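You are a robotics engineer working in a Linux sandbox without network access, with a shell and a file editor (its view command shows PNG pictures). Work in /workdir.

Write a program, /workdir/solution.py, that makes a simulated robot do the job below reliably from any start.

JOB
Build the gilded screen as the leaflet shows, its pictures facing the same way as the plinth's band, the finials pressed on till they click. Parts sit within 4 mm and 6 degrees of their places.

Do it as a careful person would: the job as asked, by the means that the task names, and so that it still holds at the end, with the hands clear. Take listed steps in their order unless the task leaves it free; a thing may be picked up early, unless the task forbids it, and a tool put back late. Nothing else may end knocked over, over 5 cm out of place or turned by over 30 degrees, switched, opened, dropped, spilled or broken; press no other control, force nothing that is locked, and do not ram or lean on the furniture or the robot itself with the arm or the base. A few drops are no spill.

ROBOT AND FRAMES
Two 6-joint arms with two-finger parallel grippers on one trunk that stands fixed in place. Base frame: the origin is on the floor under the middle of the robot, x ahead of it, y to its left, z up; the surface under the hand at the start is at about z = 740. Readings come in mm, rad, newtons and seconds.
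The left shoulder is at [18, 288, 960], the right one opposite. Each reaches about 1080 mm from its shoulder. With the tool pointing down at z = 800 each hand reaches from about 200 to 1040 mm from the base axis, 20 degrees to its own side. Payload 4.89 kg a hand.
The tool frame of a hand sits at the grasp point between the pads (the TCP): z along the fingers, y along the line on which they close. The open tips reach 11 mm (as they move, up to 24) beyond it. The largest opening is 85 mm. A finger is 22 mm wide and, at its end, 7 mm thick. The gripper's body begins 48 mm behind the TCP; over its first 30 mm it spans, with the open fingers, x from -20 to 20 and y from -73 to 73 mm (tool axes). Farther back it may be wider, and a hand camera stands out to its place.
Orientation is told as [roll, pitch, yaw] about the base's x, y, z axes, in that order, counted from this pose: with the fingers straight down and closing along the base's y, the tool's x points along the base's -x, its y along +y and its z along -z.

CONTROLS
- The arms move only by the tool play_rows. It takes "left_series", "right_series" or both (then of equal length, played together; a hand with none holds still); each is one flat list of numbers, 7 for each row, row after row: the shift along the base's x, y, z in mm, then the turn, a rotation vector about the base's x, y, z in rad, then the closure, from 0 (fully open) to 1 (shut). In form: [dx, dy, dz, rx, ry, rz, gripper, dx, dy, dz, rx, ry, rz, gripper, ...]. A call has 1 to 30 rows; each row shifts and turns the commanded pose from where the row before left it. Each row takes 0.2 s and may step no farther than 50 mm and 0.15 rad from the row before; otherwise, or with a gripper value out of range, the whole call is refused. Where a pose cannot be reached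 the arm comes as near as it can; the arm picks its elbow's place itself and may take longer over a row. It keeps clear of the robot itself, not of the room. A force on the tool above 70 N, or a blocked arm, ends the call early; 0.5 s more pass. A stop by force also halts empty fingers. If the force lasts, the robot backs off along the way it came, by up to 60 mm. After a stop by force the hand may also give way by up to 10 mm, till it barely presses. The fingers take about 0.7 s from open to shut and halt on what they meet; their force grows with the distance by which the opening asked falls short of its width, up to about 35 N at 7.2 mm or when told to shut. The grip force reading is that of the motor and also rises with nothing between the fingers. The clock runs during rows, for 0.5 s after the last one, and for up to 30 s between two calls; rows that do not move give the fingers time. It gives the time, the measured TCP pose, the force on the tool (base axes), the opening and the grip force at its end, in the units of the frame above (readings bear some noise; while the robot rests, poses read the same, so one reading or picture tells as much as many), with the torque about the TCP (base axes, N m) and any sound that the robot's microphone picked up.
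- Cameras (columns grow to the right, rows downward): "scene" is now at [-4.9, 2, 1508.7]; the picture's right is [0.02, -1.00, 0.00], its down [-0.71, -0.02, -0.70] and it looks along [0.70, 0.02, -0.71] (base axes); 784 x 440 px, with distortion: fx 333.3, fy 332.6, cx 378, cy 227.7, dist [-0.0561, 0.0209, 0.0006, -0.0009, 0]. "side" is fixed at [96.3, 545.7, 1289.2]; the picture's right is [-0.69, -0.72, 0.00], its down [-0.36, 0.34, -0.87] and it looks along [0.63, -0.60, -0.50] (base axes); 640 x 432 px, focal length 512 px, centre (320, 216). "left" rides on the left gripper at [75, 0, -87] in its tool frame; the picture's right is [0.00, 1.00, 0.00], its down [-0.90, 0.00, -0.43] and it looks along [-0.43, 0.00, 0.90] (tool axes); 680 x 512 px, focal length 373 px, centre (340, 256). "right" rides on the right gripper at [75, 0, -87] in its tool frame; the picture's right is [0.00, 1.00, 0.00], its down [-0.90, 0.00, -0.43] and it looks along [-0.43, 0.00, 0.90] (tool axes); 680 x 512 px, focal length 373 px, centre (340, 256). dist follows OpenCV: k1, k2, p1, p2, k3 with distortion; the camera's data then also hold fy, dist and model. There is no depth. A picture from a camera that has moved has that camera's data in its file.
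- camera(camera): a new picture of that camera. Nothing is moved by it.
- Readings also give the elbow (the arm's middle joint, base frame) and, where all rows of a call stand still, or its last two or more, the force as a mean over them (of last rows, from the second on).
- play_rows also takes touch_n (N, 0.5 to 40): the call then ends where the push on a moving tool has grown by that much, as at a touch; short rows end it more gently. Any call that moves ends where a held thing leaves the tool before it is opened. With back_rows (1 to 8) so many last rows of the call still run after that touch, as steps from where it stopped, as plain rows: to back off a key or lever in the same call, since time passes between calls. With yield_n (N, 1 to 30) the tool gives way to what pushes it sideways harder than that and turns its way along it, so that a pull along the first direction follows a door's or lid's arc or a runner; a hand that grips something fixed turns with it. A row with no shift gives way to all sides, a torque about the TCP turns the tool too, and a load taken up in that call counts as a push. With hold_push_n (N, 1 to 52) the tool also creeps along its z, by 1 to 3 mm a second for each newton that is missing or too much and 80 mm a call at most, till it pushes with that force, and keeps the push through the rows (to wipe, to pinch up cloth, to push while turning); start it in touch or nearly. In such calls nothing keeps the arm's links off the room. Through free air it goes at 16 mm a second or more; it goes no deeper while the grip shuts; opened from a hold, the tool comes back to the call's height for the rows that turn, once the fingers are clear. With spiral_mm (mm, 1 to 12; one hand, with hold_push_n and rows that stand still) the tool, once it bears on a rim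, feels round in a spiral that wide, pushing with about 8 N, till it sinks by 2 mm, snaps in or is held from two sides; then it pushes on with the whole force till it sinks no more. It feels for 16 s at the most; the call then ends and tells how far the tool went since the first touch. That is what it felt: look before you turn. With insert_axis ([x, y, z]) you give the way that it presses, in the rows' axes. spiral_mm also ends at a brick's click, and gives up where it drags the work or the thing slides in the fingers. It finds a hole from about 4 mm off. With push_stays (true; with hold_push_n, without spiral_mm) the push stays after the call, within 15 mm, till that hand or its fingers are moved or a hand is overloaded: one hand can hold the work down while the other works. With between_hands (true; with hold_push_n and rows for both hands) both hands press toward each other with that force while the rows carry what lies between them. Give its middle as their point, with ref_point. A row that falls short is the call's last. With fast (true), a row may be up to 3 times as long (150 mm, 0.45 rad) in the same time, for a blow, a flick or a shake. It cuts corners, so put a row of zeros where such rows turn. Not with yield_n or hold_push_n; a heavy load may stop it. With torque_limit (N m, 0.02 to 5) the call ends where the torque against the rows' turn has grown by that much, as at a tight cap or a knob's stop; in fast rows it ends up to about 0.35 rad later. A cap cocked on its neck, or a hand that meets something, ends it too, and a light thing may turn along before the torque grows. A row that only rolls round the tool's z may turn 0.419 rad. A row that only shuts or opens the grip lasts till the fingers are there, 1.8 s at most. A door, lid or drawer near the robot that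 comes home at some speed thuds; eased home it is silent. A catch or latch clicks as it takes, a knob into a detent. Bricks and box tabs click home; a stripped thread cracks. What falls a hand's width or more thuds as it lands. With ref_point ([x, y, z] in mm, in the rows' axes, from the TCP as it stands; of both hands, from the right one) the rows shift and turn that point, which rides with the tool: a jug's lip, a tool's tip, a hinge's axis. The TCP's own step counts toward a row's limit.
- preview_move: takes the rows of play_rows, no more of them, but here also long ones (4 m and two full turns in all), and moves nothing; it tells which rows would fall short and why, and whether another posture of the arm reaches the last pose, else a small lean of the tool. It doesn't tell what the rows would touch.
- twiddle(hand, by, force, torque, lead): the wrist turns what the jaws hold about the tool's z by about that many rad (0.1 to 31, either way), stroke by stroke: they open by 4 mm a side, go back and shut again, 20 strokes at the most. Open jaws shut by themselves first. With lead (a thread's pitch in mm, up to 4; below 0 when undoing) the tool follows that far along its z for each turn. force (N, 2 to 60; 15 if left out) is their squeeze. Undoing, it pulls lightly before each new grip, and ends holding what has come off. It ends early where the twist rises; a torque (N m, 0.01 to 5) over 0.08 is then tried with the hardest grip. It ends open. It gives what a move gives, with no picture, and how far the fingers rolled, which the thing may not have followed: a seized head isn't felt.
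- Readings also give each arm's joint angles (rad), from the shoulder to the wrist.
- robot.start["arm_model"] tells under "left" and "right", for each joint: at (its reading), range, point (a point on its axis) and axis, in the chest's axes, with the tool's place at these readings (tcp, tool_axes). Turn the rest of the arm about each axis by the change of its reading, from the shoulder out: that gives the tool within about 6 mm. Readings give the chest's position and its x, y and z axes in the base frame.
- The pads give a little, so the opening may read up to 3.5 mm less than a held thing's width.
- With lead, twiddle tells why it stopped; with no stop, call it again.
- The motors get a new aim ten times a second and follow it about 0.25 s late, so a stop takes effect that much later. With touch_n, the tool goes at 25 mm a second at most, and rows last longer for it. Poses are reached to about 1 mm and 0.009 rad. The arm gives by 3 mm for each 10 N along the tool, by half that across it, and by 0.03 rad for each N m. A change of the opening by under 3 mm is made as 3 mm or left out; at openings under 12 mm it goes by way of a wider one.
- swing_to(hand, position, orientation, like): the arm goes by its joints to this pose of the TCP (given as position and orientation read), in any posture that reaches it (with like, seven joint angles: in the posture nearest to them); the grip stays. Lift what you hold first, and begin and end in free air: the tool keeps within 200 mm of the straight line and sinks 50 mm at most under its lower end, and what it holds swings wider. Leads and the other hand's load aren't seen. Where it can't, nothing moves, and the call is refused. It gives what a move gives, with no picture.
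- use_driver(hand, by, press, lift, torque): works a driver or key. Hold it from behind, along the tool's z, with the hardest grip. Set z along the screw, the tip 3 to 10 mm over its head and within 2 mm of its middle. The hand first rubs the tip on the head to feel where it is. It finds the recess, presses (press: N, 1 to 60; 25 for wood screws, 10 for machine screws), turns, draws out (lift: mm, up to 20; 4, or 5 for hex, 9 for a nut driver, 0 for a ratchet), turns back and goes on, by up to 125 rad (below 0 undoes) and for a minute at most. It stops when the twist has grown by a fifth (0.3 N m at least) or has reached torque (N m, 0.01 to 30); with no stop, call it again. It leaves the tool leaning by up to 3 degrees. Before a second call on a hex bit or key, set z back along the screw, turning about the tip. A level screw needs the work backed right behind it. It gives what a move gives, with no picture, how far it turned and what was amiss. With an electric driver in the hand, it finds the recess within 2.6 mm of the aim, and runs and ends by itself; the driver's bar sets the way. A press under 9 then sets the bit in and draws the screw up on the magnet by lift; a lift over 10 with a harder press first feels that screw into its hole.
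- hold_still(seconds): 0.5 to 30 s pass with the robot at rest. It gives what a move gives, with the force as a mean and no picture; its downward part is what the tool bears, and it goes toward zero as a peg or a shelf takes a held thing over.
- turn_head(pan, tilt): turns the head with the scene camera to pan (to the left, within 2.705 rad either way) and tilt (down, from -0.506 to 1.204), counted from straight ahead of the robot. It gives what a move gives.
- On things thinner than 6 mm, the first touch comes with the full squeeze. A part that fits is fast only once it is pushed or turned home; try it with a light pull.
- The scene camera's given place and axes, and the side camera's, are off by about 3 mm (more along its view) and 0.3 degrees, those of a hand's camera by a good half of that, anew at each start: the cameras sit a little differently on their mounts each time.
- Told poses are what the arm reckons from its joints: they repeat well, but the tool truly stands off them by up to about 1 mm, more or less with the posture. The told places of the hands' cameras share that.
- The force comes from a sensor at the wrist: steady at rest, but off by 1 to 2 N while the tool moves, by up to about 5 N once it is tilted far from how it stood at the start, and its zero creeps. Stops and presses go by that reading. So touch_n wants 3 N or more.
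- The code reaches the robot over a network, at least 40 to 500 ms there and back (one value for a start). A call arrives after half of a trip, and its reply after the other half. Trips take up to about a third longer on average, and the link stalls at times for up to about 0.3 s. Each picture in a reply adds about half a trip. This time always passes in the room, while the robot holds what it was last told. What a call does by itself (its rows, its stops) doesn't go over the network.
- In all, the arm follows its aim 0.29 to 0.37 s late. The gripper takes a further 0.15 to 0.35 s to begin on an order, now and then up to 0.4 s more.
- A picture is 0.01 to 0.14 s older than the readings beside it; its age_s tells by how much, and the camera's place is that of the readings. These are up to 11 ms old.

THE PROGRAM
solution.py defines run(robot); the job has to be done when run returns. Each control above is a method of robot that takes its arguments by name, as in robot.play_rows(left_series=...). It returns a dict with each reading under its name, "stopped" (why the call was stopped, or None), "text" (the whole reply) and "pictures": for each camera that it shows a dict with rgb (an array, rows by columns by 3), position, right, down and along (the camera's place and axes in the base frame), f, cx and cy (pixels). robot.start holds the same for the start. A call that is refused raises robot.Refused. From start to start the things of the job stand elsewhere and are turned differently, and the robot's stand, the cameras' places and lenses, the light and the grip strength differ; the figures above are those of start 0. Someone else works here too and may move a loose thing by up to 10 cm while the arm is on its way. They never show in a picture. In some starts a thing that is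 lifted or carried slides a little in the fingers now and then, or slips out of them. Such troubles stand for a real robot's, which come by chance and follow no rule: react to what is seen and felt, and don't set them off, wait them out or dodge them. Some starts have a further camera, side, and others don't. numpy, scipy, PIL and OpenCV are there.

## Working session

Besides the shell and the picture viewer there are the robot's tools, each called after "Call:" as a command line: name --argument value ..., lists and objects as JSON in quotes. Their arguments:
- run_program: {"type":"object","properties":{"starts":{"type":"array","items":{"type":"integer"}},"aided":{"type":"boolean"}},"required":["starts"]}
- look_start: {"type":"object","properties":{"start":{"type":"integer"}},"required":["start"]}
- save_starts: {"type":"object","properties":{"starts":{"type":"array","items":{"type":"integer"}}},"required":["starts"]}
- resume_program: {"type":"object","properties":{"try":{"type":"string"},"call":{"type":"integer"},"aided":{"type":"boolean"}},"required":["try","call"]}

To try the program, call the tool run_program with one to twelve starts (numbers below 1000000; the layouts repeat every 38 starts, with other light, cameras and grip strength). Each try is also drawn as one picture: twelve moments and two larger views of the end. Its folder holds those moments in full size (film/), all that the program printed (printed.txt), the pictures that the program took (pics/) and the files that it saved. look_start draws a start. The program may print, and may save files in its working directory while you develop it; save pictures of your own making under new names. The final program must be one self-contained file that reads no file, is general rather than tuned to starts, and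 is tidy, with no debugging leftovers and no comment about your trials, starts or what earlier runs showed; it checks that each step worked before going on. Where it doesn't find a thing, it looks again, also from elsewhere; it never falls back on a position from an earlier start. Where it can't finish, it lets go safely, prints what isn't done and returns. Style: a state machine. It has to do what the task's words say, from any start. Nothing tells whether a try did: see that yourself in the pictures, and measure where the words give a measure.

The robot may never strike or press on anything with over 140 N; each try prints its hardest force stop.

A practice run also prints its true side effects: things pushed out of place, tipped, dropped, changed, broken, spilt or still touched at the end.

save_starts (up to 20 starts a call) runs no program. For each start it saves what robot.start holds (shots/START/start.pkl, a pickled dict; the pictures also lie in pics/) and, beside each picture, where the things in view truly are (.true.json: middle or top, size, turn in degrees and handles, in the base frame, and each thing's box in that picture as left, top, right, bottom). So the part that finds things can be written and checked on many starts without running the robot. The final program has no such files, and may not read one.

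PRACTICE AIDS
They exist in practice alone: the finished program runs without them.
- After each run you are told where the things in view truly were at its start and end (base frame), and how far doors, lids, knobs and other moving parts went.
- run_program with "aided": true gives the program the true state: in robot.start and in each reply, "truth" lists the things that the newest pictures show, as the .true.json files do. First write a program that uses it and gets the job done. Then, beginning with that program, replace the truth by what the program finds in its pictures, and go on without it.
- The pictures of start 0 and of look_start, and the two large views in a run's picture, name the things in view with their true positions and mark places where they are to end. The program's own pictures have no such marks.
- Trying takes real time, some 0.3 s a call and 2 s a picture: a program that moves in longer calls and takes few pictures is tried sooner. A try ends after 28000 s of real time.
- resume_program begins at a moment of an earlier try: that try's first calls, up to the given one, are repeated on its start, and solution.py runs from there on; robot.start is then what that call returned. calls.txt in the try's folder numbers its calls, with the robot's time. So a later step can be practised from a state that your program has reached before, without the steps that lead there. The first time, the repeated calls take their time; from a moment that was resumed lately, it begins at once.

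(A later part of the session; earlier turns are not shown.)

```bash
cd /workdir && cat src/f_hand.py
```

```text
# ------------------------------------------------------------------ moving a hand

# The clearance kept by each box of a hand: palm, fingers, wrist with camera, arm.
MARGINS = np.array([4] + [0.8, 2, 3, 3] * 2 + [4] * 3 + [15] * 5)
# How far a hand stands back before it takes a part, how far once it is clear, and how much it opens to let go.
STANDOFF, CLEAR, RELEASE = 35.0, 70.0, 9.0
# How far from the tool's axis a camera has its target, clear of the fingers.
AIM = 0.25
SIGHTS = np.array([heading(turn) * np.cos(dip) - Z * np.sin(dip)
                   for dip in (0.3, 0.55, 0.75, 0.98, 1.2, 1.45) for turn in np.arange(24) * np.pi / 12])
# How near the two grippers may come to each other.
HAND_GAP = 5.0
# The motors' aim moves in whole mm and in turns of this size.
TURN_STEP = np.radians(0.5)


class Trouble(Exception):
    """A step did not go as planned; the job looks again and makes a new plan."""


def back(tool, distance):
    return tool @ pose(-distance * Z)


def raised(frame, height):
    return shifted(frame, height * Z)


def apart(first, second):
    """How far two poses are from each other, with a turn counted as a way."""
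    return norm(first[:3, 3] - second[:3, 3]) + 100 * norm(turn_between(first, second))


def on_grid(start, goal):
    """The pose nearest to a goal that whole steps of the motors' aim lead to."""
    turn = np.round(turn_between(start, goal) / TURN_STEP) * TURN_STEP
    return pose(start[:3, 3] + np.round(goal[:3, 3] - start[:3, 3]), pose(turn=turn)[:3, :3] @ start[:3, :3])


class Link:
    """Calls the robot's controls and keeps its newest readings."""

    def __init__(self, robot):
        self.robot = robot
        self.readings = dict(robot.start)
        self.heard = []

    def call(self, control, **arguments):
        try:
            reply = getattr(self.robot, control)(**arguments)
        except self.robot.Refused as refusal:
            raise Trouble(f'{control} was refused: {refusal}') from refusal
        self.readings.update(reply)
        self.heard.append(str(reply.get('heard')))
        return reply

    def clicked(self):
        return any('snap' in sound or 'click' in sound for sound in self.heard)


class Hand:
    """One arm with its gripper, its camera and the part that it holds."""

    def __init__(self, side, link):
        self.side, self.link = side, link
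        start = link.readings
        self.arm = Arm(np.add(start['arm_model'][side]['point'][0], start['chest position']))
        self.home = facing((440, np.sign(self.arm.base[1]) * 590, 1100), -Z, Y)
        self.parked = self.boxes(self.home, WIDEST)
        self.asked = WIDEST
        self.tried = []
        self.correction, self.neutral = np.eye(4), NEUTRAL
        self.part, self.grip = None, None
        self.other = None

    def reading(self, name):
        return np.array(self.link.readings[f'{self.side}_{name}'], float)

    @property
    def tool(self):
        turn = Rotation.from_euler('xyz', self.reading('orientation')).as_matrix()
        return pose(self.reading('position'), turn * (-1, 1, -1))

    @property
    def opening(self):
        return float(np.clip(self.reading('width'), 0, WIDEST))

    def boxes(self, tool, opening):
        return gripper_boxes(tool, opening) + self.arm.boxes(tool)

    def load(self, tool):
        return placed(tool @ self.grip, self.part.kind.shape.hull) if self.part else []

    def body(self):
        """Boxes round the arm and its load as they stand."""
        return self.boxes(self.tool, self.opening) + self.load(self.tool)

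    def room(self, tool, opening, obstacles):
        """About how many mm the hand has to spare at a pose; below 0 where it can't stand.

        The other arm's home is always kept free.
        """
        spare = self.arm.spare(tool)
        if spare < 0:
            return spare
        return min(spare / 2, (gaps(self.boxes(tool, opening), obstacles + self.other.parked) - MARGINS).min())

    def stretch(self, tool):
        """The cost of a pose near the end of the arm's reach; it has to be reached from above, too."""
        spare = self.arm.spare(raised(tool, 30))
        return 1.5 * max(1 - spare / 30, 0) if spare >= 0 else np.inf

    def wariness(self, tool):
        """The cost of a grasp for being like those that this hand has tried in vain."""
        return sum(2.5 * np.exp(-apart(tool, tried) / 60) for tried in self.tried)

    def least_room(self, tools, opening, obstacles):
        least = np.inf
        for tool in tools:
            least = min(least, self.room(tool, opening, obstacles))
            if least < 0:
                break
        return least

    def calibrate(self):
        """Finds how the camera sits off its told place, from the open finger pads in its picture."""
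        view, pads, tool = View(self.picture()), pad_marks(self.opening), self.tool
        right, down, along = view.told[:3, :3].T
        found = scan(pads, [tool], lattice((right, 6, 0.5), (down, 6, 0.5), (along, 9, 1)), [view], 0.27)[0][1]
        rough = pose(view.told[:3, :3].T @ (tool[:3, 3] - found[:3, 3]))
        change, _ = adjust([(view, pads, (), lambda x: inverse(view.told @ rough @ nudge(x)) @ tool)],
                           [3, 3, 3, 0.002, 0.002, 0.002], (3, 3, 2, 2, 1.5, 1.5))
        self.correction = rough @ nudge(change)

    def picture(self):
        return self.link.call('camera', camera=self.side)['pictures'][self.side]

    def look(self):
        blockers = self.other.boxes(self.other.tool, self.other.opening)
        return View(self.picture(), self.correction, placed(self.tool, finger_boxes(self.opening)),
                    blockers, self.neutral)

    def play(self, poses, **options):
        """Moves through poses, one to a row, and comes to rest; returns the last reply."""
        poses = [self.tool] + poses + (poses[-1:] or [self.tool])
        rows = [[*(b[:3, 3] - a[:3, 3]), *turn_between(a, b), 1 - self.asked / WIDEST]
                for a, b in zip(poses, poses[1:])]
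        for batch in np.array_split(rows, 1 + (len(rows) - 1) // 30):
            reply = self.link.call('play_rows', **{f'{self.side}_series': batch.ravel().tolist()}, **options)
            if self.part and self.opening < 4:
                name, self.part = self.part.kind.name, None
                raise Trouble(f'the {name} slipped out of the {self.side} hand')
            if reply['stopped']:
                break
        return reply

    def move(self, *goals, step=40.0, **options):
        """Goes straight from goal to goal through free air."""
        for goal in goals:
            reply = self.play(self.arm.path(self.tool, on_grid(self.tool, goal), step), **options)
            if reply['stopped'] or apart(self.tool, goal) > 15:
                raise Trouble(f'the {self.side} hand fell short of its goal: {reply["stopped"]}')

    def aim(self, goal):
        """Brings the sole of the held part to where a goal has it, leaning a little if that helps."""
        sole = apply(self.grip, self.part.kind.sole)

        def offsets(tool):
            return apply(goal, sole) - apply(tool, sole)

        def miss(tool):
            return np.linalg.norm(offsets(tool) * (1, 1, 0.2), axis=1).max() + 15 * norm(turn_between(tool, goal))

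        for _ in range(3):
            leans = lattice((X, TURN_STEP, TURN_STEP), (Y, TURN_STEP, TURN_STEP))
            turned = [pose(turn=lean) @ on_grid(self.tool, goal) for lean in leans]
            best = min((on_grid(self.tool, shifted(tool, offsets(tool).mean(0))) for tool in turned), key=miss)
            if miss(self.tool) < miss(best) + 0.3:
                break
            self.move(best, step=4, touch_n=8)

    def feel(self, goal, force, step=4.0):
        """Goes toward a pose till the push has grown by force; returns how many mm are left."""
        self.play(self.arm.path(self.tool, on_grid(self.tool, goal), step, 0.04), touch_n=force)
        return norm(self.tool[:3, 3] - goal[:3, 3])

    def open_to(self, opening):
        self.asked = float(np.clip(opening, 0, WIDEST))
        self.play([self.tool])

    def seize(self, part, grasp):
        """Moves in on a part by touch and shuts the fingers on it."""
        tool = part.pose @ grasp.tool
        self.move(back(tool, STANDOFF), step=8)
        if self.feel(tool, 5, step=3) > 2.5:
            raise Trouble(f'the fingers met something beside the {part.kind.name}')
        self.open_to(0)
        if abs(self.opening - grasp.width) > 3.5:
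            raise Trouble(f'the fingers closed to {self.opening:.0f} mm instead of {grasp.width:.0f} mm')
        self.part, self.grip = part, inverse(grasp.tool)

    def regrip(self, held):
        """Notes the pose at which the held part is seen; how a finial is rolled doesn't matter."""
        if self.part.kind is FINIAL:
            held = facing(held[:3, 3], held[:3, 2], (self.tool @ self.grip)[:3, 1])
        self.grip = inverse(self.tool) @ held
        return held

    def let_go(self, width=None):
        """Opens a little wider than the part is, and draws back along the fingers as far as the arm allows."""
        self.part = None
        self.open_to((width or self.opening) + RELEASE)
        way = (back(self.tool, far) for far in np.linspace(0, CLEAR, 6)[1:])
        self.play(list(itertools.takewhile(lambda tool: self.arm.spare(tool) > -10, way)))

    def goes(self, goal, obstacles, roomy=False):
        """Goes to a pose round the obstacles and the other arm; tells whether there was a way.

        Unless a roomy way is asked for, a narrow one is gone slowly and by touch.
        """
        if apart(self.tool, goal) < 1:
            return True
        if self.room(goal, self.opening, self.other.body()) < 0:
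            return False
        router = Router(self, goal, obstacles + self.other.body())
        chain = router.plain(0.1)
        if chain:
            self.move(*chain)
        elif not roomy:
            chain = router.plain(0.02) or router.winding(0.02) or router.plain(0) or router.winding(0)
            self.move(*chain or [], step=15, touch_n=12)
        return bool(chain)

    def spread(self, opening, obstacles):
        """Sets the empty fingers to an opening, at the nearest place where they have room for that."""
        if abs(opening - self.asked) < 1:
            return
        widths, others = np.linspace(self.opening, opening, 4), obstacles + self.other.body()
        places = (self.tool, back(self.tool, 50), raised(self.tool, 80), raised(self.tool, 160))
        self.travel(next((place for place in places if all(self.room(place, width, others) > 2 for width in widths)),
                         self.home), obstacles)
        self.open_to(opening)

    def travel(self, goal, obstacles, opening=None):
        """Goes to a pose round the obstacles, with an opening; the other arm makes way where it has to."""
        if opening is not None:
            self.spread(opening, obstacles)
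        if not self.goes(goal, obstacles):
            if self.other.part or apart(self.other.tool, self.other.home) < 20:
                raise Trouble(f'no free way for the {self.side} hand')
            if not (self.other.goes(self.other.home, obstacles) and self.goes(goal, obstacles)):
                raise Trouble(f'the other arm bars the way of the {self.side} hand')

    def viewpoints(self, target, distance, obstacles, cost, like):
        """Free poses that show a target from different sides, as (cost, pose), the best first.

        cost(eye) rates a place of the camera; the wrist is turned much as in the pose like.
        """
        eyes = target - distance * SIGHTS
        prices, waiting, given = [cost(eye) for eye in eyes], [], []
        for index in np.argsort(prices):
            waiting.sort(key=lambda entry: entry[0])
            while waiting and waiting[0][0] <= prices[index]:
                total, tool = waiting.pop(0)
                if (all(apart(tool, other) > 100 for other in given)
                        and all(self.room(tool, opening, obstacles) > 12 for opening in (WIDEST, 40))):
                    given.append(tool)
                    yield total, tool
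            level = facing(eyes[index], SIGHTS[index], np.cross(Z, SIGHTS[index]))
            for roll in np.arange(8) * np.pi / 4:
                tool = level @ spin(Z, roll) @ spin(Y, AIM) @ pose(-CAMERA)
                waiting.append((prices[index] + 0.1 * abs(self.arm.twist(tool) - self.arm.twist(like)), tool))

    def visit(self, viewpoints, obstacles):
        """Goes with open fingers to the first of some viewpoints that it can get to; tells whether it did."""
        self.spread(WIDEST, obstacles)
        return any(self.goes(tool, obstacles, roomy=True) for _, tool in itertools.islice(viewpoints, 4))


class Router:
    """Finds a chain of straight moves that takes a hand to a goal.

    The way keeps 10 mm clear; near an end that has less, the clearance grows by widening for each mm.
    """

    def __init__(self, hand, goal, obstacles):
        self.hand, self.obstacles, self.known = hand, obstacles, {}
        self.start, self.goal, self.opening = hand.tool, goal, hand.opening
        self.ends = [(tool, min(self.room(tool), 2) - 1) for tool in (self.start, goal)]

    def room(self, tool):
        room, load = self.hand.room(tool, self.opening, self.obstacles), self.hand.load(tool)
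        return min(room, gaps(load, self.obstacles).min()) if load else room

    def is_free(self, first, second, widening):
        key = first.tobytes(), second.tobytes(), widening
            self.known[key] = all(
                self.room(tool) >= min([10] + [least + widening * apart(tool, end) for end, least in self.ends])
                for tool in self.hand.arm.path(first, second, 15, 0.07))

    def escapes(self, tool, widening):
        """Short chains that lead from a pose toward free air."""
        homeward = unit((self.hand.arm.base - tool[:3, 3]) * (1, 1, 0))
        chains = [[tool]]
        for way in (Z, -tool[:3, 2], unit(Z + homeward), unit(Z - X)):
            steps = (shifted(tool, far * way) for far in (40, 90, 150, 220))
            chains += [[tool, step] for step in
                       itertools.takewhile(lambda step: self.is_free(tool, step, widening), steps)]
        return chains

    def plain(self, widening):
        """The shortest free chain by way of escapes and a place in mid-air, or None."""
        halfway = self.hand.arm.path(self.start, self.goal, 20)
        halfway = halfway[len(halfway) // 2]
        middles = [[], [self.hand.home]] + [[pose((x, halfway[1, 3], z), halfway[:3, :3])]
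                                            for x, z in ((480, 1000), (480, 1120), (620, 1080))]
        chains = [out + middle + into[::-1] for out, middle, into in itertools.product(
            self.escapes(self.start, widening), middles, self.escapes(self.goal, widening))]
        chains.sort(key=lambda chain: sum(30 + apart(a, b) for a, b in zip(chain, chain[1:])))
        return next((chain[1:] for chain in chains
                     if all(self.is_free(a, b, widening) for a, b in zip(chain, chain[1:]))), None)

    def winding(self, widening):
        """A free chain found by growing random branches from both ends till they meet, or None."""
        chance, trees = np.random.default_rng(0), ([[self.start]], [[self.goal]])
        for turn in range(600):
            own, other = trees[turn % 2], trees[1 - turn % 2]
            chain = max((own[index] for index in chance.integers(len(own), size=3)), key=lambda chain: chain[-1][2, 3])
            size = chance.uniform(0.2, 1)
            step = shifted(chain[-1], size * chance.normal((0, 0, 40), 30)) @ pose(turn=size * chance.normal(0, 0.2, 3))
            if self.is_free(chain[-1], step, widening):
                own.append(chain + [step])
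                nearest = min(other, key=lambda rival: apart(rival[-1], step))
                if self.is_free(step, nearest[-1], widening):
                    return (own[-1] + nearest[::-1] if turn % 2 == 0 else nearest + own[-1][::-1])[1:]
        return None
```

```bash
cd /workdir && cat src/g_scene.py
```

```text
# ------------------------------------------------------------------ finding things

def about(frame, point, turn):
    """The pose turned about one of its own points by a rotation vector in the base's axes."""
    pivot = pose(apply(frame, point))
    return pivot @ pose(turn=turn) @ inverse(pivot) @ frame


def find_plinth(view):
    """Where a picture from afar most likely shows the plinth, and how well it matches there."""
    cells = np.array([650, 0, 740 - TABLE_TOP]) + lattice((X, 350, 5), (Y, 500, 5))
    cells = cells[view.sees(cells)]
    view.neutral = (0.08, 0.08, np.median(view.tint[..., 2]) + 0.2)
    share = np.mean([view.shows('dark', cells + shift) for shift in lattice((X, 25, 25), (Y, 25, 25))], 0)
    guesses = []
    for tile in tiles(cells[share > 0.4], 120):
        frames = [pose(tile.mean(0), yaw * Z) for yaw in np.arange(-1.56, 1.57, 0.06)]
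        guesses.append(scan(PLINTH, frames, tile - tile.mean(0), [view], 3)[0][1])
    fits = [refine(PLINTH, guess, [view], [8, 8, 1, 1e-3, 1e-3, 0.05]) for guess in guesses]
    return max(fits, key=lambda fit: fit[1], default=(None, 0))


def inward(points, support):
    """How far points lie within the outline of an upright box, seen from above."""
    middle, half = support
    return (half - np.abs(points - middle[:3, 3]))[..., :2].min(-1)


def tiles(points, size):
    """The points, sorted into squares."""
    _, labels = np.unique(np.floor(points[:, :2] / size), axis=0, return_inverse=True)
    return [points[labels.ravel() == label] for label in range(labels.max(initial=-1) + 1)]


def best_views(views, shape, frame, solids, most):
    """The views that show the most of a shape."""
    points = apply(frame, np.vstack([corners(shape.hull), shape.hull[0][0][:3, 3]]))
    middle = points.mean(0)
    worth = [view.sees(points, solids).mean() ** 2 / norm(middle - view.eye) for view in views]
    return [views[i] for i in np.argsort(worth)[::-1][:most] if worth[i] > 0.2 * max(worth)]


def paint_share(kind, frame, views, solids, unseen=1):
    """The share of a part's painted faces that the views show in the right paint, if they show any."""
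    right = seen = 0
    for view, (paint, points, normal) in itertools.product(views, kind.paints):
        points = apply(frame, points)
        keep = view.sees(points, solids)
        if normal is not None:
            keep &= unit(view.eye - points) @ (frame[:3, :3] @ normal) > 0.2
        if keep.any():
            right, seen = right + view.shows(paint, points[keep]).sum(), seen + keep.sum()
    return right / seen if seen else unseen


def close_in(kind, shape, frame, views, solids, sigma, axes, steps):
    """Scans for a part round a pose with ever finer steps, up to twice sigma along and about the axes."""
    extent = 2 * np.array(sigma, float)
    levers, axes = kind.levers(frame, axes), axes[:3, :3].T
    for step in steps:
        shifts = lattice(*((axis, most, step) for axis, most in zip(axes, extent)))
        turns = [0 * X] + [side * size * axis for axis, lever, most in zip(axes, levers, extent[3:])
                           for size in np.arange(1, most * lever / step + 0.3) * step / lever for side in (-1, 1)]
        frames = [about(frame, kind.centre, turn) for turn in turns]
        found = scan(shape, frames, shifts, views, 0.6 * step, solids, pull=0.003)
        frame = max(found, key=lambda entry: entry[0] - 0.05 * norm(turn_between(frame, entry[1])))[1]
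        extent = np.minimum(extent, np.r_[[1.2 * step] * 3, 2.2 * step / levers])
    return frame


def polish(kind, shape, frame, views, solids, sigma, axes=UPRIGHT):
    """The best fit of a part within about twice sigma of a pose, and the share of its edges that match."""
    centre = apply(frame, kind.centre)
    step = 2.2 * np.mean([norm(view.eye - centre) / view.focal[0] for view in views])
    starts = [frame] + [close_in(kind, shape, frame, views, solids, sigma, axes, steps)
                        for steps in ((step, step), (2 * step, 1.5 * step, step))]
    fits = [refine(shape, start, views, sigma, solids, axes, kind.centre) for start in starts]
    return max(fits, key=lambda fit: fit[1] - 0.4 * norm(turn_between(frame, fit[0])[:2]))


def best_polish(kind, frame, views, solids, sigmas, axes):
    """Fits a part within narrower and wider bounds; a fit farther off has to match better."""
    fits = [polish(kind, kind.shape, frame, views, solids, sigma, axes) for sigma in sigmas]
    return max(fits, key=lambda fit: fit[1] - min(0.01 * kind.moved(frame, fit[0]), 0.08))


def fit_resting(part, views, solids, level, upright):
    """Fits a part that rests somewhere; outside of a holder it may lean, if that matches clearly better."""
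    kind, shape, frame = part.kind, part.shape, part.pose
    sigma, up = kind.sigma(frame, level, upright), max(frame[:3, :3].T, key=lambda axis: abs(axis[2]))
    tilt = np.cross(up, Z) * np.sign(up[2])
    flat, quality = frame, -1
    if kind is not FINIAL and norm(tilt) < 0.2:
        flat, quality = polish(kind, shape, about(frame, kind.centre, tilt), views, solids,
                               sigma * (1, 1, 1, 0.03, 0.03, 1))
    if part.holder:
        return flat, quality
    leaning, match = polish(kind, shape, frame, views, solids, sigma)
    return (leaning, match) if match > quality + 0.08 else (flat, quality)


class Body:
    """A shape at a pose in a joint fit; sigma bounds how it may move about its pivot."""

    def __init__(self, shape, frame, blockers, sigma, pivot=None):
        self.shape, self.frame, self.blockers, self.sigma = shape, frame, blockers, sigma
        self.pivot = frame if pivot is None else pivot

    def moved(self, change):
        return self.pivot @ nudge(change) @ inverse(self.pivot) @ self.frame


def lock_on(view, bodies):
    """Shifts a camera across its view till the bodies' outlines lie on the picture's edges.

    Tells whether the picture shows enough of them for that; if not, the camera stays.
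    A far shift has to match clearly better than a near one.
    """
    right, down = view.camera[:3, :2].T
    shifts, total = lattice((right, 27, 0.75), (down, 27, 0.75)), 0
    for body in bodies:
        points, normals = view.outline(body.shape, body.frame, body.blockers)
        total = total + view.score(apply(body.frame, points), normals, shifts, 0.6)
    total = total * np.interp(np.linalg.norm(shifts, axis=1), (9, 13), (1, 0.75))
    best = shifts[total.argmax()]
    locked = total.max() > total[np.linalg.norm(shifts - best, axis=1) > 3].max() + 15
    if locked:
        view.camera = shifted(view.camera, -best)
    return locked


def fit_together(views, bodies):
    """Fits cameras and bodies to each other; returns the bodies' poses and how well each matches."""
    count = len(bodies)
    terms = [(view, body.shape, in_sight(view.eye, body.frame[:3, 3], body.shape.reach, body.blockers),
              lambda change, b=b, v=v: inverse(views[v].camera @ nudge(change[6 * (count + v):][:6]))
              @ bodies[b].moved(change[6 * b:][:6]))
             for b, body in enumerate(bodies) for v, view in enumerate(views)]
    sigma = [body.sigma for body in bodies] + [view.doubt for view in views]
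    change, matches = adjust(terms, np.ravel(sigma), (3, 3, 2, 2, 1.5, 1.5))
    change, matches = change.reshape(-1, 6), matches.reshape(count, -1, 2).sum(1)
    for view, step in zip(views, change[count:]):
        view.camera = view.camera @ nudge(step)
    return [body.moved(step) for body, step in zip(bodies, change)], matches[:, 0] / (matches[:, 1] + 5)


class Part:
    """A loose part: where it was last seen, in what holder, and how well it matched."""

    def __init__(self, kind, frame, holder=(), quality=0.0):
        self.kind, self.pose, self.holder, self.quality = kind, frame, list(holder), quality

    @property
    def shape(self):
        return self.kind.shape.within(self.holder)

    @property
    def hull(self):
        return placed(self.pose, self.kind.shape.hull)

    @property
    def centre(self):
        return apply(self.pose, self.kind.centre)


class Scene:
    """The jig with its slots, holders and leaflet, and the loose parts that are not in a hand."""

    def __init__(self, jig):
        self.jig, self.seen_from = jig, UPRIGHT
        self.steps = leaflet_steps()
        self.holders = []
        self.leaflet = placed(jig, [box((0, 110), (-330, 330), (0, 320), pose((135, 0, TABLE_TOP), 0.4 * Y))])
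        self.parts = []

    def built(self, *kinds):
        """The filled slots, of these kinds or of all."""
        return [slot for step in self.steps for slot in step if slot.filled and (slot.kind in kinds or not kinds)]

    def next_slots(self):
        """The empty slots of the first step that is not complete."""
        empty = ([slot for slot in step if not slot.filled] for step in self.steps)
        return next(filter(None, empty), [])

    def solids(self, *without, holders=True):
        """Boxes round all that stands on the board or the table, except for some parts or slots."""
        return (placed(self.jig, PLINTH.cores) + (self.holders if holders else [])
                + [solid for part in self.parts if part not in without for solid in part.hull]
                + [solid for slot in self.built() if slot not in without
                   for solid in placed(self.jig @ slot.seat, slot.kind.shape.hull)])

    def obstacles(self, *without):
        return self.solids(*without) + placed(self.jig, [BOARD, TABLE] + CLUTTER) + self.leaflet

    def ground(self, middle=(-40, 40, 0), reach=(260, 520)):
        """Points on which a part may rest: on the table, the board or the plinth."""
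        flat = np.array(middle) * (1, 1, 0) + lattice((X, reach[0], 3), (Y, reach[1], 3))
        layers, free = [], np.ones(len(flat), bool)
        for height, support in ((0, PLINTH.hull[0]), (BOARD_TOP, BOARD), (TABLE_TOP, TABLE)):
            layers.append(flat[free & (inward(flat, support) > -3)] + height * Z)
            free &= inward(flat, support) < 3
        points = apply(self.jig, np.vstack(layers))
        return points[distance_to(points + 20 * Z, self.leaflet) > -3]

    def heights(self, part):
        """How high the points of a part lie over the table, the board or the plinth."""
        points = apply(inverse(self.jig) @ part.pose, part.kind.shape.points)
        floor = np.full(len(points), TABLE_TOP)
        for height, support in ((BOARD_TOP, BOARD), (0, PLINTH.hull[0])):
            floor[inward(points, support) > 2] = height
        return points[:, 2] - floor

    def settled(self, part):
        """The part's pose, cleared of the few mm by which it seems to float above or sink into its support."""
        heights = [height for height in self.heights(part) if abs(height) < 4]
        return part.pose if part.holder else raised(part.pose, -min(heights, default=0))

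    def free_spots(self):
        """Places on the board in front of the plinth, the freest first."""
        points = apply(self.jig, spots((-110, 0, BOARD_TOP), (X, 20, 20), (Y, 320, 40)))
        freedom = np.minimum(distance_to(points, self.solids()), 70) - 0.02 * np.abs(points[:, 1])
        return points[np.argsort(-freedom)]

    def find_jig(self, views):
        """Fits the plinth to pictures from nearby; tells whether they show it."""
        frames = [self.jig @ spin(Z, yaw) for yaw in np.arange(-4, 5) * 0.02]
        solids = self.solids()[len(PLINTH.cores):]
        frame = scan(PLINTH, frames, lattice((X, 24, 2), (Y, 24, 2)), views, 1.6, solids)[0][1]
        frame, quality = refine(PLINTH, frame, views, [3, 3, 3, 1e-4, 1e-4, 0.02], solids)
        if quality > 0.3:
            self.move_jig(frame)
            self.seen_from = UPRIGHT
        return quality > 0.3

    def move_jig(self, frame):
        """Notes the jig's pose; where the board has been pushed, what rests on it has gone along."""
        if apart(self.jig, frame) > 6:
            way = frame @ inverse(self.jig)
            for part in self.parts:
                if inward(apply(inverse(self.jig), part.centre), BOARD) > 0:
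                    part.pose = way @ part.pose
            self.holders = placed(way, self.holders)
        self.jig = frame

    def board_tint(self, views, default):
        """The colour in which these views show the bare board."""
        board = apply(self.jig, spots((-110, 0, BOARD_TOP), (X, 40, 10), (Y, 380, 10)))
        tints = [tint for view in views for tint in sample(view.tint, view.project(board))[view.sees(board)]]
        return np.median(tints, 0) if len(tints) > 50 else default

    def find_leaflet(self, views):
        frames = [self.jig @ pose((170, 0, TABLE_TOP + 7), yaw * Z) @ spin(Y, lean)
                  for yaw in np.arange(-5, 6) * 0.04 for lean in (0.42, 0.5, 0.58)]
        shifts = lattice((self.jig[:3, 0], 50, 5), (self.jig[:3, 1], 140, 4))
        frame = scan(LEAFLET, frames, shifts, views, 5, self.solids())[0][1]
        frame, quality = refine(LEAFLET, frame, views, [10, 10, 5, 0.01, 0.1, 0.05], reaches=(8, 6, 4, 3, 2))
        if quality > 0.35:
            self.leaflet = placed(frame, LEAFLET.hull)

    def guesses(self, kind, rest, views, ground):
        """Rough poses wherever the views show the telling paint, the likeliest first."""
        solids = self.solids(holders=not rest.holder) + self.leaflet
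        points = ground + rest.key_height * Z
        votes = np.array([view.shows(rest.paint, points) & view.sees(points) for view in views])
        points, votes = points[votes.any(0)], votes[:, votes.any(0)]
        seen = np.array([view.sees(points, solids) for view in views])
        points = points[(votes & seen).sum(0) > 0.35 * seen.sum(0)]
        shape = kind.shape.within(rest.holder)
        reach = np.hypot(*apply(rest.frame, corners(shape.hull))[:, :2].T).max()
        yaws = np.linspace(-np.pi, np.pi, int(reach * 0.8) + 1, endpoint=False)
        found = []
        for tile in tiles(points, 45):
            if len(tile) > 2:
                middle = tile.mean(0)
                frames = [pose(middle, yaw * Z) @ rest.frame for yaw in yaws]
                near = best_views(views, shape, frames[0], solids, 3)
                best = scan(shape, frames, tile - middle, near, 2.5, solids, 100)[:8]
                found += itertools.islice(((score, frame) for score, frame in best if score > 0.45
                                           and paint_share(kind, frame, near, solids, unseen=rest.fallen) >= 0.5), 2)
        return [frame for _, frame in sorted(found, key=lambda guess: -guess[0])]

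    def missing(self, kind):
        return kind.count - len(self.built(kind)) - sum(part.kind is kind for part in self.parts)

    def search(self, kind, rests, views, ground):
        """Adds the missing parts of a kind, as far as the views show them resting in one of these ways."""
        wanted, fits = self.missing(kind), []
        for rest in rests:
            solids, tried = self.solids(holders=not rest.holder), []
            for frame in self.guesses(kind, rest, views, ground):
                if len(tried) > 3 + 3 * wanted:
                    break
                part, near = Part(kind, frame, rest.holder), best_views(views, kind.shape, frame, solids, 4)
                if (near and sum(norm(part.centre - other) < 12 for other in tried) < 2
                        and gaps(part.hull[:1], solids).min() > -8):
                    tried.append(part.centre)
                    part.pose, part.quality = fit_resting(part, near, solids, 2.5, 2)
                    if (part.quality > (0.48 if rest.fallen else 0.42) and self.heights(part).min() > -5
                            and paint_share(kind, part.pose, near, solids, unseen=rest.fallen) >= 0.6):
                        fits.append(part)
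        for part in sorted(fits, key=lambda part: -part.quality):
            if self.missing(kind) and gaps(part.hull[:1], self.solids(holders=not part.holder)).min() > -3.5:
                self.parts.append(part)
                for holder in placed(part.pose, part.holder):
                    self.holders = [old for old in self.holders if gaps([old], [holder])[0] > -8] + [holder]

    def take_stock(self, views, ground, thorough=True):
        """Forgets parts that have gone; looks for the missing ones as they usually rest, if thorough also as fallen."""
        for part in list(self.parts):
            near = best_views(views, part.kind.shape, part.pose, self.solids(part), 3)
            if (len(near) > 1 and np.linalg.norm(ground - part.centre, axis=1).min() < part.kind.radius + 30
                    and not self.follow(part, near[::-1], 1.5, 1)):
                self.parts.remove(part)
        for fallen, kind in itertools.product((False, True)[:1 + thorough], KINDS):
            if self.missing(kind):
                self.search(kind, [rest for rest in kind.rests if rest.fallen == fallen], views, ground)

    def follow(self, part, views, level, upright):
        """Fits a loose part anew, as the last view has it; tells whether each view shows it there."""
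        kind, shape = part.kind, part.shape
        solids = [solid for solid in self.solids(part) if distance_to(part.centre[None], [solid])[0] > 0]
        fits = []
        for scale in (1, 2.5):
            frame, _ = fit_resting(part, views, solids, scale * level, upright)
            frames, matches = zip(*(refine(shape, frame, [view], [0.7] * 3 + [1e-3] * 3, solids, reaches=(3, 2, 1.5))
                                    for view in views))
            fits.append((min(matches), frames[-1]))
            if min(matches) > 0.5:
                break
        part.quality, frame = max(fits, key=lambda fit: fit[0])
        if part.quality < (0.62 if paint_share(kind, frame, views, solids) < 0.5 else 0.38):
            return False
        part.pose = frame
        return True

    def measure(self, views, slot, frame, sigmas, tool=None):
        """Fits the cameras, the screen's frame and one part near its slot together.

        The part is in the fingers if the pose of a tool is given. All is then taken to be where the
        first view shows it; where that one doesn't show the screen, it goes by what its camera last
        saw. Returns the part's pose, the pose that its anchors leave for it, and the share of its
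        edges that match.
        """
        kind, told = slot.kind, views[0].camera
        others = [other for other in self.built(POST, BEAM) if other is not slot]
        hull, solids = placed(frame, kind.shape.hull), self.solids(slot)
        bodies = [Body(PLINTH, self.jig, solids[len(PLINTH.cores):] + hull, [1e-4] * 6)]
        bodies += [Body(other.kind.shape, self.jig @ other.seat, self.solids(slot, other) + hull,
                        [0.5, 0.5, 0.2, 0.003, 0.003, 2 / other.kind.shape.hull[0][1][1] ** 2]) for other in others]
        for view in views[1:]:
            before = view.eye
            if not lock_on(view, bodies):
                views = views[:1]
            elif norm(view.eye - before) > 7:
                views[0].camera, self.seen_from = shifted(told, view.eye - before), UPRIGHT
        if lock_on(views[0], bodies):
            self.seen_from = told
        elif apart(told, self.seen_from) < 100:
            views[0].doubt *= 0.15
        fit_together(views, bodies)
        frame, axes = (frame, UPRIGHT) if tool is None else (views[0].camera @ inverse(told) @ frame, tool)
        frame, _ = best_polish(kind, frame, views, solids, sigmas, axes)
        bodies.append(Body(kind.shape, frame, solids, sigmas[0], pose(apply(frame, kind.centre), axes[:3, :3])))
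        frames, quality = fit_together(views, bodies)
        joint = apply(self.jig, slot.joint)
        offsets = [apply(frames[1 + others.index(other)] @ inverse(self.jig @ other.seat), joint) - joint
                   for other in slot.anchors]
        seat = shifted(self.jig @ slot.seat, np.mean(offsets or [0 * X], 0) * (1, 1, 0))
        drift = told @ inverse(views[0].camera)
        level = pose(apply(drift, joint), turn_between(UPRIGHT, drift) * Z) @ pose(-joint)
        self.move_jig(raised(level @ self.jig, -level[2, 3]))
        for view in views:
            view.camera = level @ view.camera
        return level @ frames[-1], level @ seat, quality[-1]
```

```bash
cd /workdir && cat src/h_plan.py
```

```text
# ------------------------------------------------------------------ choosing grasps

HOVER = 12.0
COST_LIMIT = 12.0


def tight(room):
    """The cost of having only so many mm to spare."""
    return 2 / (1 + room) if room >= 0 else np.inf


def lean_costs(tools):
    """The cost of leaning the tool; one that points upward is ruled out."""
    down = -tools[..., 2, 2]
    return np.where(down > -0.1, 0.6 * np.arccos(np.clip(down, -1, 1)) ** 2, np.inf)


def unlike(options, most):
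    """The cheapest of some (cost, leg, ...), no two of them with much the same grasp."""
    kept = []
    for option in sorted((option for option in options if option[0] < np.inf), key=lambda option: option[0]):
        hand, tool = option[1].hand, option[1].grasp.tool
        rivals = [leg.grasp.tool for _, leg, *_ in kept if leg.hand is hand]
        if len(rivals) < most and all(apart(tool, rival) > 30 or norm((tool - rival)[:3, 3]) > 12 for rival in rivals):
            kept.append(option)
    return kept


class Leg:
    """One hand's share in moving a part: its grasp, and how far it opens to take the part.

    A hand that gets the part from the other one meets it at the part's pose meeting.
    """

    def __init__(self, hand, grasp, opening=None, meeting=None):
        self.hand, self.grasp, self.opening, self.meeting = hand, grasp, opening, meeting


class Plan:
    """How a part gets into a slot.

    legs:  the hands that hold it in turn
    twin:  the turn with which the part goes into its seat; None if it is only laid down elsewhere
    sink:  how far above the seat it is let go
    """

    def __init__(self, cost, part, slot, legs, twin, sink):
        self.cost, self.part, self.slot, self.legs = cost, part, slot, legs
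        self.twin, self.sink = twin, sink


class Planner:
    """Weighs the ways to bring one part into one slot."""

    def __init__(self, hands, scene, part, slot):
        self.hands, self.scene, self.part, self.slot = hands, scene, part, slot
        self.kind, self.obstacles = part.kind, scene.obstacles(part)
        self.rest, self.seat = scene.settled(part), scene.jig @ slot.seat
        self.tools = np.array([grasp.tool for grasp in self.kind.grasps])
        self.costs = np.array([grasp.cost for grasp in self.kind.grasps])
        self.pick_costs = self.costs + lean_costs(self.rest @ self.tools)

    def seat_costs(self, tools):
        """The cost of each tool's lean at the seat, and of a camera that sees the joint from too high."""
        tools = self.seat @ tools
        sight = tools[..., :3, :3] @ CAMERA + tools[..., :3, 3] - apply(self.scene.jig, self.slot.joint)
        return lean_costs(tools) + 0.8 * np.maximum(unit(sight)[..., 2] - 0.5, 0)

    def take(self, hand, grasp):
        """The cost of picking the part up with a grasp, and the leg that does it."""
        tool, around = self.rest @ grasp.tool, self.obstacles + placed(self.rest, self.kind.shape.hull)
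        room = hand.room(tool, grasp.width, self.obstacles)
        if room >= 0 and hand.room(raised(tool, 40), grasp.width, self.obstacles) >= 0:
            for extra, cost in ((22, 0), (14, 0.4), (9, 1.0)):
                opening = min(grasp.width + extra, WIDEST)
                way = hand.least_room([back(tool, far) for far in (0, 12, STANDOFF, CLEAR)], opening, around)
                if way >= 0:
                    cost += hand.stretch(back(tool, STANDOFF)) + hand.wariness(tool)
                    return cost + tight(room) + tight(way), Leg(hand, grasp, opening)
        return np.inf, None

    def put(self, hand, grasp, twin):
        """The cost of setting the part in with a grasp, and how far it then has to sink by itself."""
        tool, top = self.seat @ twin @ grasp.tool, self.kind.stroke + HOVER
        opening = min(grasp.width + RELEASE, WIDEST)
        if hand.room(raised(tool, top), grasp.width, self.obstacles) < 0:
            return np.inf, None
        for sink in range(0, self.kind.sinks + 1, 2):
            low = raised(tool, sink)
            if hand.room(low, opening, self.obstacles) >= (1 if sink else 0):
                down = [raised(tool, height) for height in np.linspace(sink, top, 5)]
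                away = [back(low, far) for far in (0, 15, STANDOFF, CLEAR)]
                seated = self.obstacles + placed(self.seat, self.kind.shape.hull)
                room = min(hand.least_room(down, grasp.width, self.obstacles), hand.least_room(away, opening, seated))
                return 0.06 * sink + 2 * tight(room) + hand.stretch(raised(tool, top)), sink
        return np.inf, None

    def direct(self, limit):
        """The best plan under a cost limit by which one hand takes the part and sets it in, or None."""
        twins, best = self.kind.twins, None
        costs = self.pick_costs[:, None] + self.seat_costs(np.array(twins) @ self.tools[:, None])
        for index in np.argsort(costs.min(1)):
            if costs[index].min() + 0.6 >= limit:
                break
            for hand in self.hands:
                taking, leg = self.take(hand, self.kind.grasps[index])
                for turn in np.argsort(costs[index]):
                    cost = costs[index, turn] + taking
                    if cost + 0.6 >= limit:
                        break
                    putting, sink = self.put(hand, leg.grasp, twins[turn])
                    if cost + putting < limit:
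                        limit = cost + putting
                        best = Plan(limit, self.part, self.slot, [leg], twins[turn], sink)
        return best

    def from_hand(self, hand):
        """The best plan for the part as a hand now holds it, or None."""
        leg, plans = Leg(hand, Grasp(inverse(hand.grip), hand.opening, 0)), []
        for twin in self.kind.twins:
            cost, sink = self.put(hand, leg.grasp, twin)
            cost += self.seat_costs(twin @ leg.grasp.tool)
            if cost < np.inf:
                plans.append(Plan(cost, self.part, self.slot, [leg], twin, sink))
        return min(plans, key=lambda plan: plan.cost) if plans else self.relay([(0, [leg])])

    def starts(self):
        """Some good ways to pick the part up, as (cost, legs), the best first."""
        options = [(cost + taking, leg)
                   for grasp, cost in zip(self.kind.grasps, self.pick_costs) if cost < 9
                   for hand in self.hands for taking, leg in [self.take(hand, grasp)]]
        return [(cost, [leg]) for cost, leg in unlike(options, 12)]

    def aside(self):
        """A plan that only takes the part out of a tight spot, or None."""
        return next((Plan(cost, self.part, self.slot, legs, None, 0) for cost, legs in self.starts), None)

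    def relay(self, starts):
        """The best plan that goes on from one of some (cost, legs) with one or two hand-overs, or None."""
        if not starts or self.kind is FINIAL:
            return None
        options = [(cost + putting, Leg(hand, grasp), sink)
                   for grasp, cost in zip(self.kind.grasps, self.costs + self.seat_costs(self.tools)) if cost < 4
                   for hand in self.hands for putting, sink in [self.put(hand, grasp, UPRIGHT)]]
        ends = [(cost, leg.hand, Grasp(inverse(twin) @ leg.grasp.tool, leg.grasp.width, 0), twin, sink)
                for cost, leg, sink in unlike(options, 20) for twin in self.kind.twins]
        return self.last_pass(starts, ends) or self.last_pass(self.middle_pass(starts), ends)

    def middle_pass(self, starts):
        """Some good ways to go on from the best starts with a hand-over, as (cost, legs)."""
        grasps = [grasp for grasp in self.kind.grasps if grasp.cost < 2.3]
        options = [(cost + grasp.cost + passing, leg, legs)
                   for cost, legs in starts[:3] for grasp in grasps[::1 + len(grasps) // 400]
                   for passing, leg in [self.pass_on(legs[-1], grasp)]]
        return [(cost, legs + [leg]) for cost, leg, legs in unlike(options, 20)]

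    def last_pass(self, starts, ends):
        """The best plan that joins a start to a grasp that can set the part in, or None."""
        pairs = [(first + last, legs, grasp, twin, sink) for first, legs in starts
                 for last, hand, grasp, twin, sink in ends if hand is not legs[-1].hand]
        best = None
        for cost, legs, grasp, twin, sink in sorted(pairs, key=lambda pair: pair[0]):
            if best and cost + 1 >= best.cost:
                break
            passing, leg = self.pass_on(legs[-1], grasp)
            if cost + passing < (best.cost if best else np.inf):
                best = Plan(cost + passing, self.part, self.slot, legs + [leg], twin, sink)
        return best

    def pass_on(self, giver, grasp):
        """The cost of passing the part to a grasp of the other hand, and the leg of that hand."""
        taker, room = Leg(giver.hand.other, grasp, min(grasp.width + 18, WIDEST)), np.inf
        for mover, opening, holder in ((taker, taker.opening, giver), (giver, giver.grasp.width + RELEASE, taker)):
            holding = gripper_boxes(holder.grasp.tool, holder.grasp.width)
            for far in (0, 15, STANDOFF, CLEAR):
                moving = gripper_boxes(back(mover.grasp.tool, far), opening)
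                room = min(room, gaps(moving, holding).min() - HAND_GAP)
                if room < 0 or gaps(moving, self.kind.shape.hull).min() < 2:
                    return np.inf, None
        for meeting in self.meetings(giver, taker):
            if all(self.meeting_room(meeting, *legs) >= 0 for legs in ((taker, giver), (giver, taker))):
                taker.meeting = meeting
                return 1 + 3 * tight(room), taker
        return np.inf, None

    def meetings(self, *legs):
        """Poses of the part over the board at which each hand comes from its own side, the best first."""
        left, right = (apply(leg.grasp.tool, (20, 0, -200)) for leg in sorted(legs, key=lambda leg: leg.hand.side))
        frame = facing(self.kind.centre, unit(left - right), self.kind.centre - (left + right) / 2)
        x, _, z = self.scene.jig[:3, 3]
        for height, dip, yaw, roll in itertools.product((130, 210, 290), (0.4, 0, 0.9, 1.4), (0, 0.4, -0.4),
                                                        (0, 0.4, -0.4)):
            place = (np.clip(x - 110, 520, 620), 0, z + height)
            turn = spin(Z, yaw) @ spin(Y, -dip) @ spin(X, roll) @ facing(0 * X, Y, -Z)
            yield pose(place) @ turn @ inverse(frame)

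    def meeting_room(self, meeting, mover, holder):
        """How many mm one hand has to spare where it meets the other, and on its way there."""
        tools = [back(meeting @ mover.grasp.tool, far) for far in (0, CLEAR)]
        other = holder.hand.boxes(meeting @ holder.grasp.tool, holder.grasp.width)
        room = mover.hand.least_room(tools, WIDEST, self.obstacles) - 12
        if room < 0:
            return room
        arms = [solid for tool in tools for solid in mover.hand.arm.boxes(tool)]
        return min(room, gaps(arms, other).min() - 20, gaps(placed(meeting, self.kind.shape.hull), self.obstacles).min() - 20)


def best_plan(planners):
    """The plan for the first slot that has one, given each slot's planners; else one that moves a part aside."""
    for rivals in planners:
        plan = None
        for planner in rivals:
            plan = planner.direct(plan.cost if plan else COST_LIMIT) or plan
        for planner in rivals:
            plan = plan or planner.relay(planner.starts)
        if plan:
            return plan
    return next(filter(None, (planner.aside() for rivals in planners for planner in rivals)), None)


def resting_pose(hand, scene):
    """A pose of the tool at which its part lies on a free spot, steadily if that can be."""
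    kind, obstacles = hand.part.kind, scene.obstacles()
    steady = [rest.frame @ twin @ inverse(hand.grip) for rest in kind.rests if not rest.holder for twin in kind.twins]
    turns = sorted(steady, key=lambda tool: tool[2, 2])[:2] + [facing(0 * X, -Z, Y), facing(0 * X, unit(X - Z), Y)]
    for turn, spot, yaw in itertools.product(turns, scene.free_spots()[:20], (0, 1, -1, 2, -2, 3, -3, 4)):
        tool = pose(spot, yaw * np.pi / 4 * Z) @ pose(turn=turn[:3, :3])
        tips = corners(placed(tool, finger_boxes(hand.opening)))
        tool = raised(tool, spot[2] - np.vstack([apply(tool @ hand.grip, kind.shape.points), tips])[:, 2].min())
        above = raised(tool, 20)
        if min(hand.least_room([above, back(above, CLEAR)], WIDEST, obstacles), gaps(hand.load(above), obstacles).min()) > 12:
            return tool
    raise Trouble('there is no free spot')


def pressing_pose(hands, point, depth, obstacles):
    """The hand and pose with which one shut finger's end best presses a point down by depth."""
    options = []
    for hand, lean, yaw in itertools.product(hands, (0, 0.15, 0.3), np.arange(4) * QUARTER):
        along = np.sin(lean) * unit((point - hand.arm.base) * (1, 1, 0)) - np.cos(lean) * Z
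        tool = facing(point, along, heading(yaw)) @ pose((0, -3.75, -finger_tip(0)))
        room = hand.least_room([raised(tool, STANDOFF), tool, raised(tool, -depth)], 0, obstacles)
        options.append((min(room, 10) - 10 * lean - abs(hand.arm.twist(tool)), hand, tool, room))
    _, hand, tool, room = max(options, key=lambda option: option[0])
    if room < -2:
        raise Trouble('no hand can come down on the part')
    return hand, tool
```

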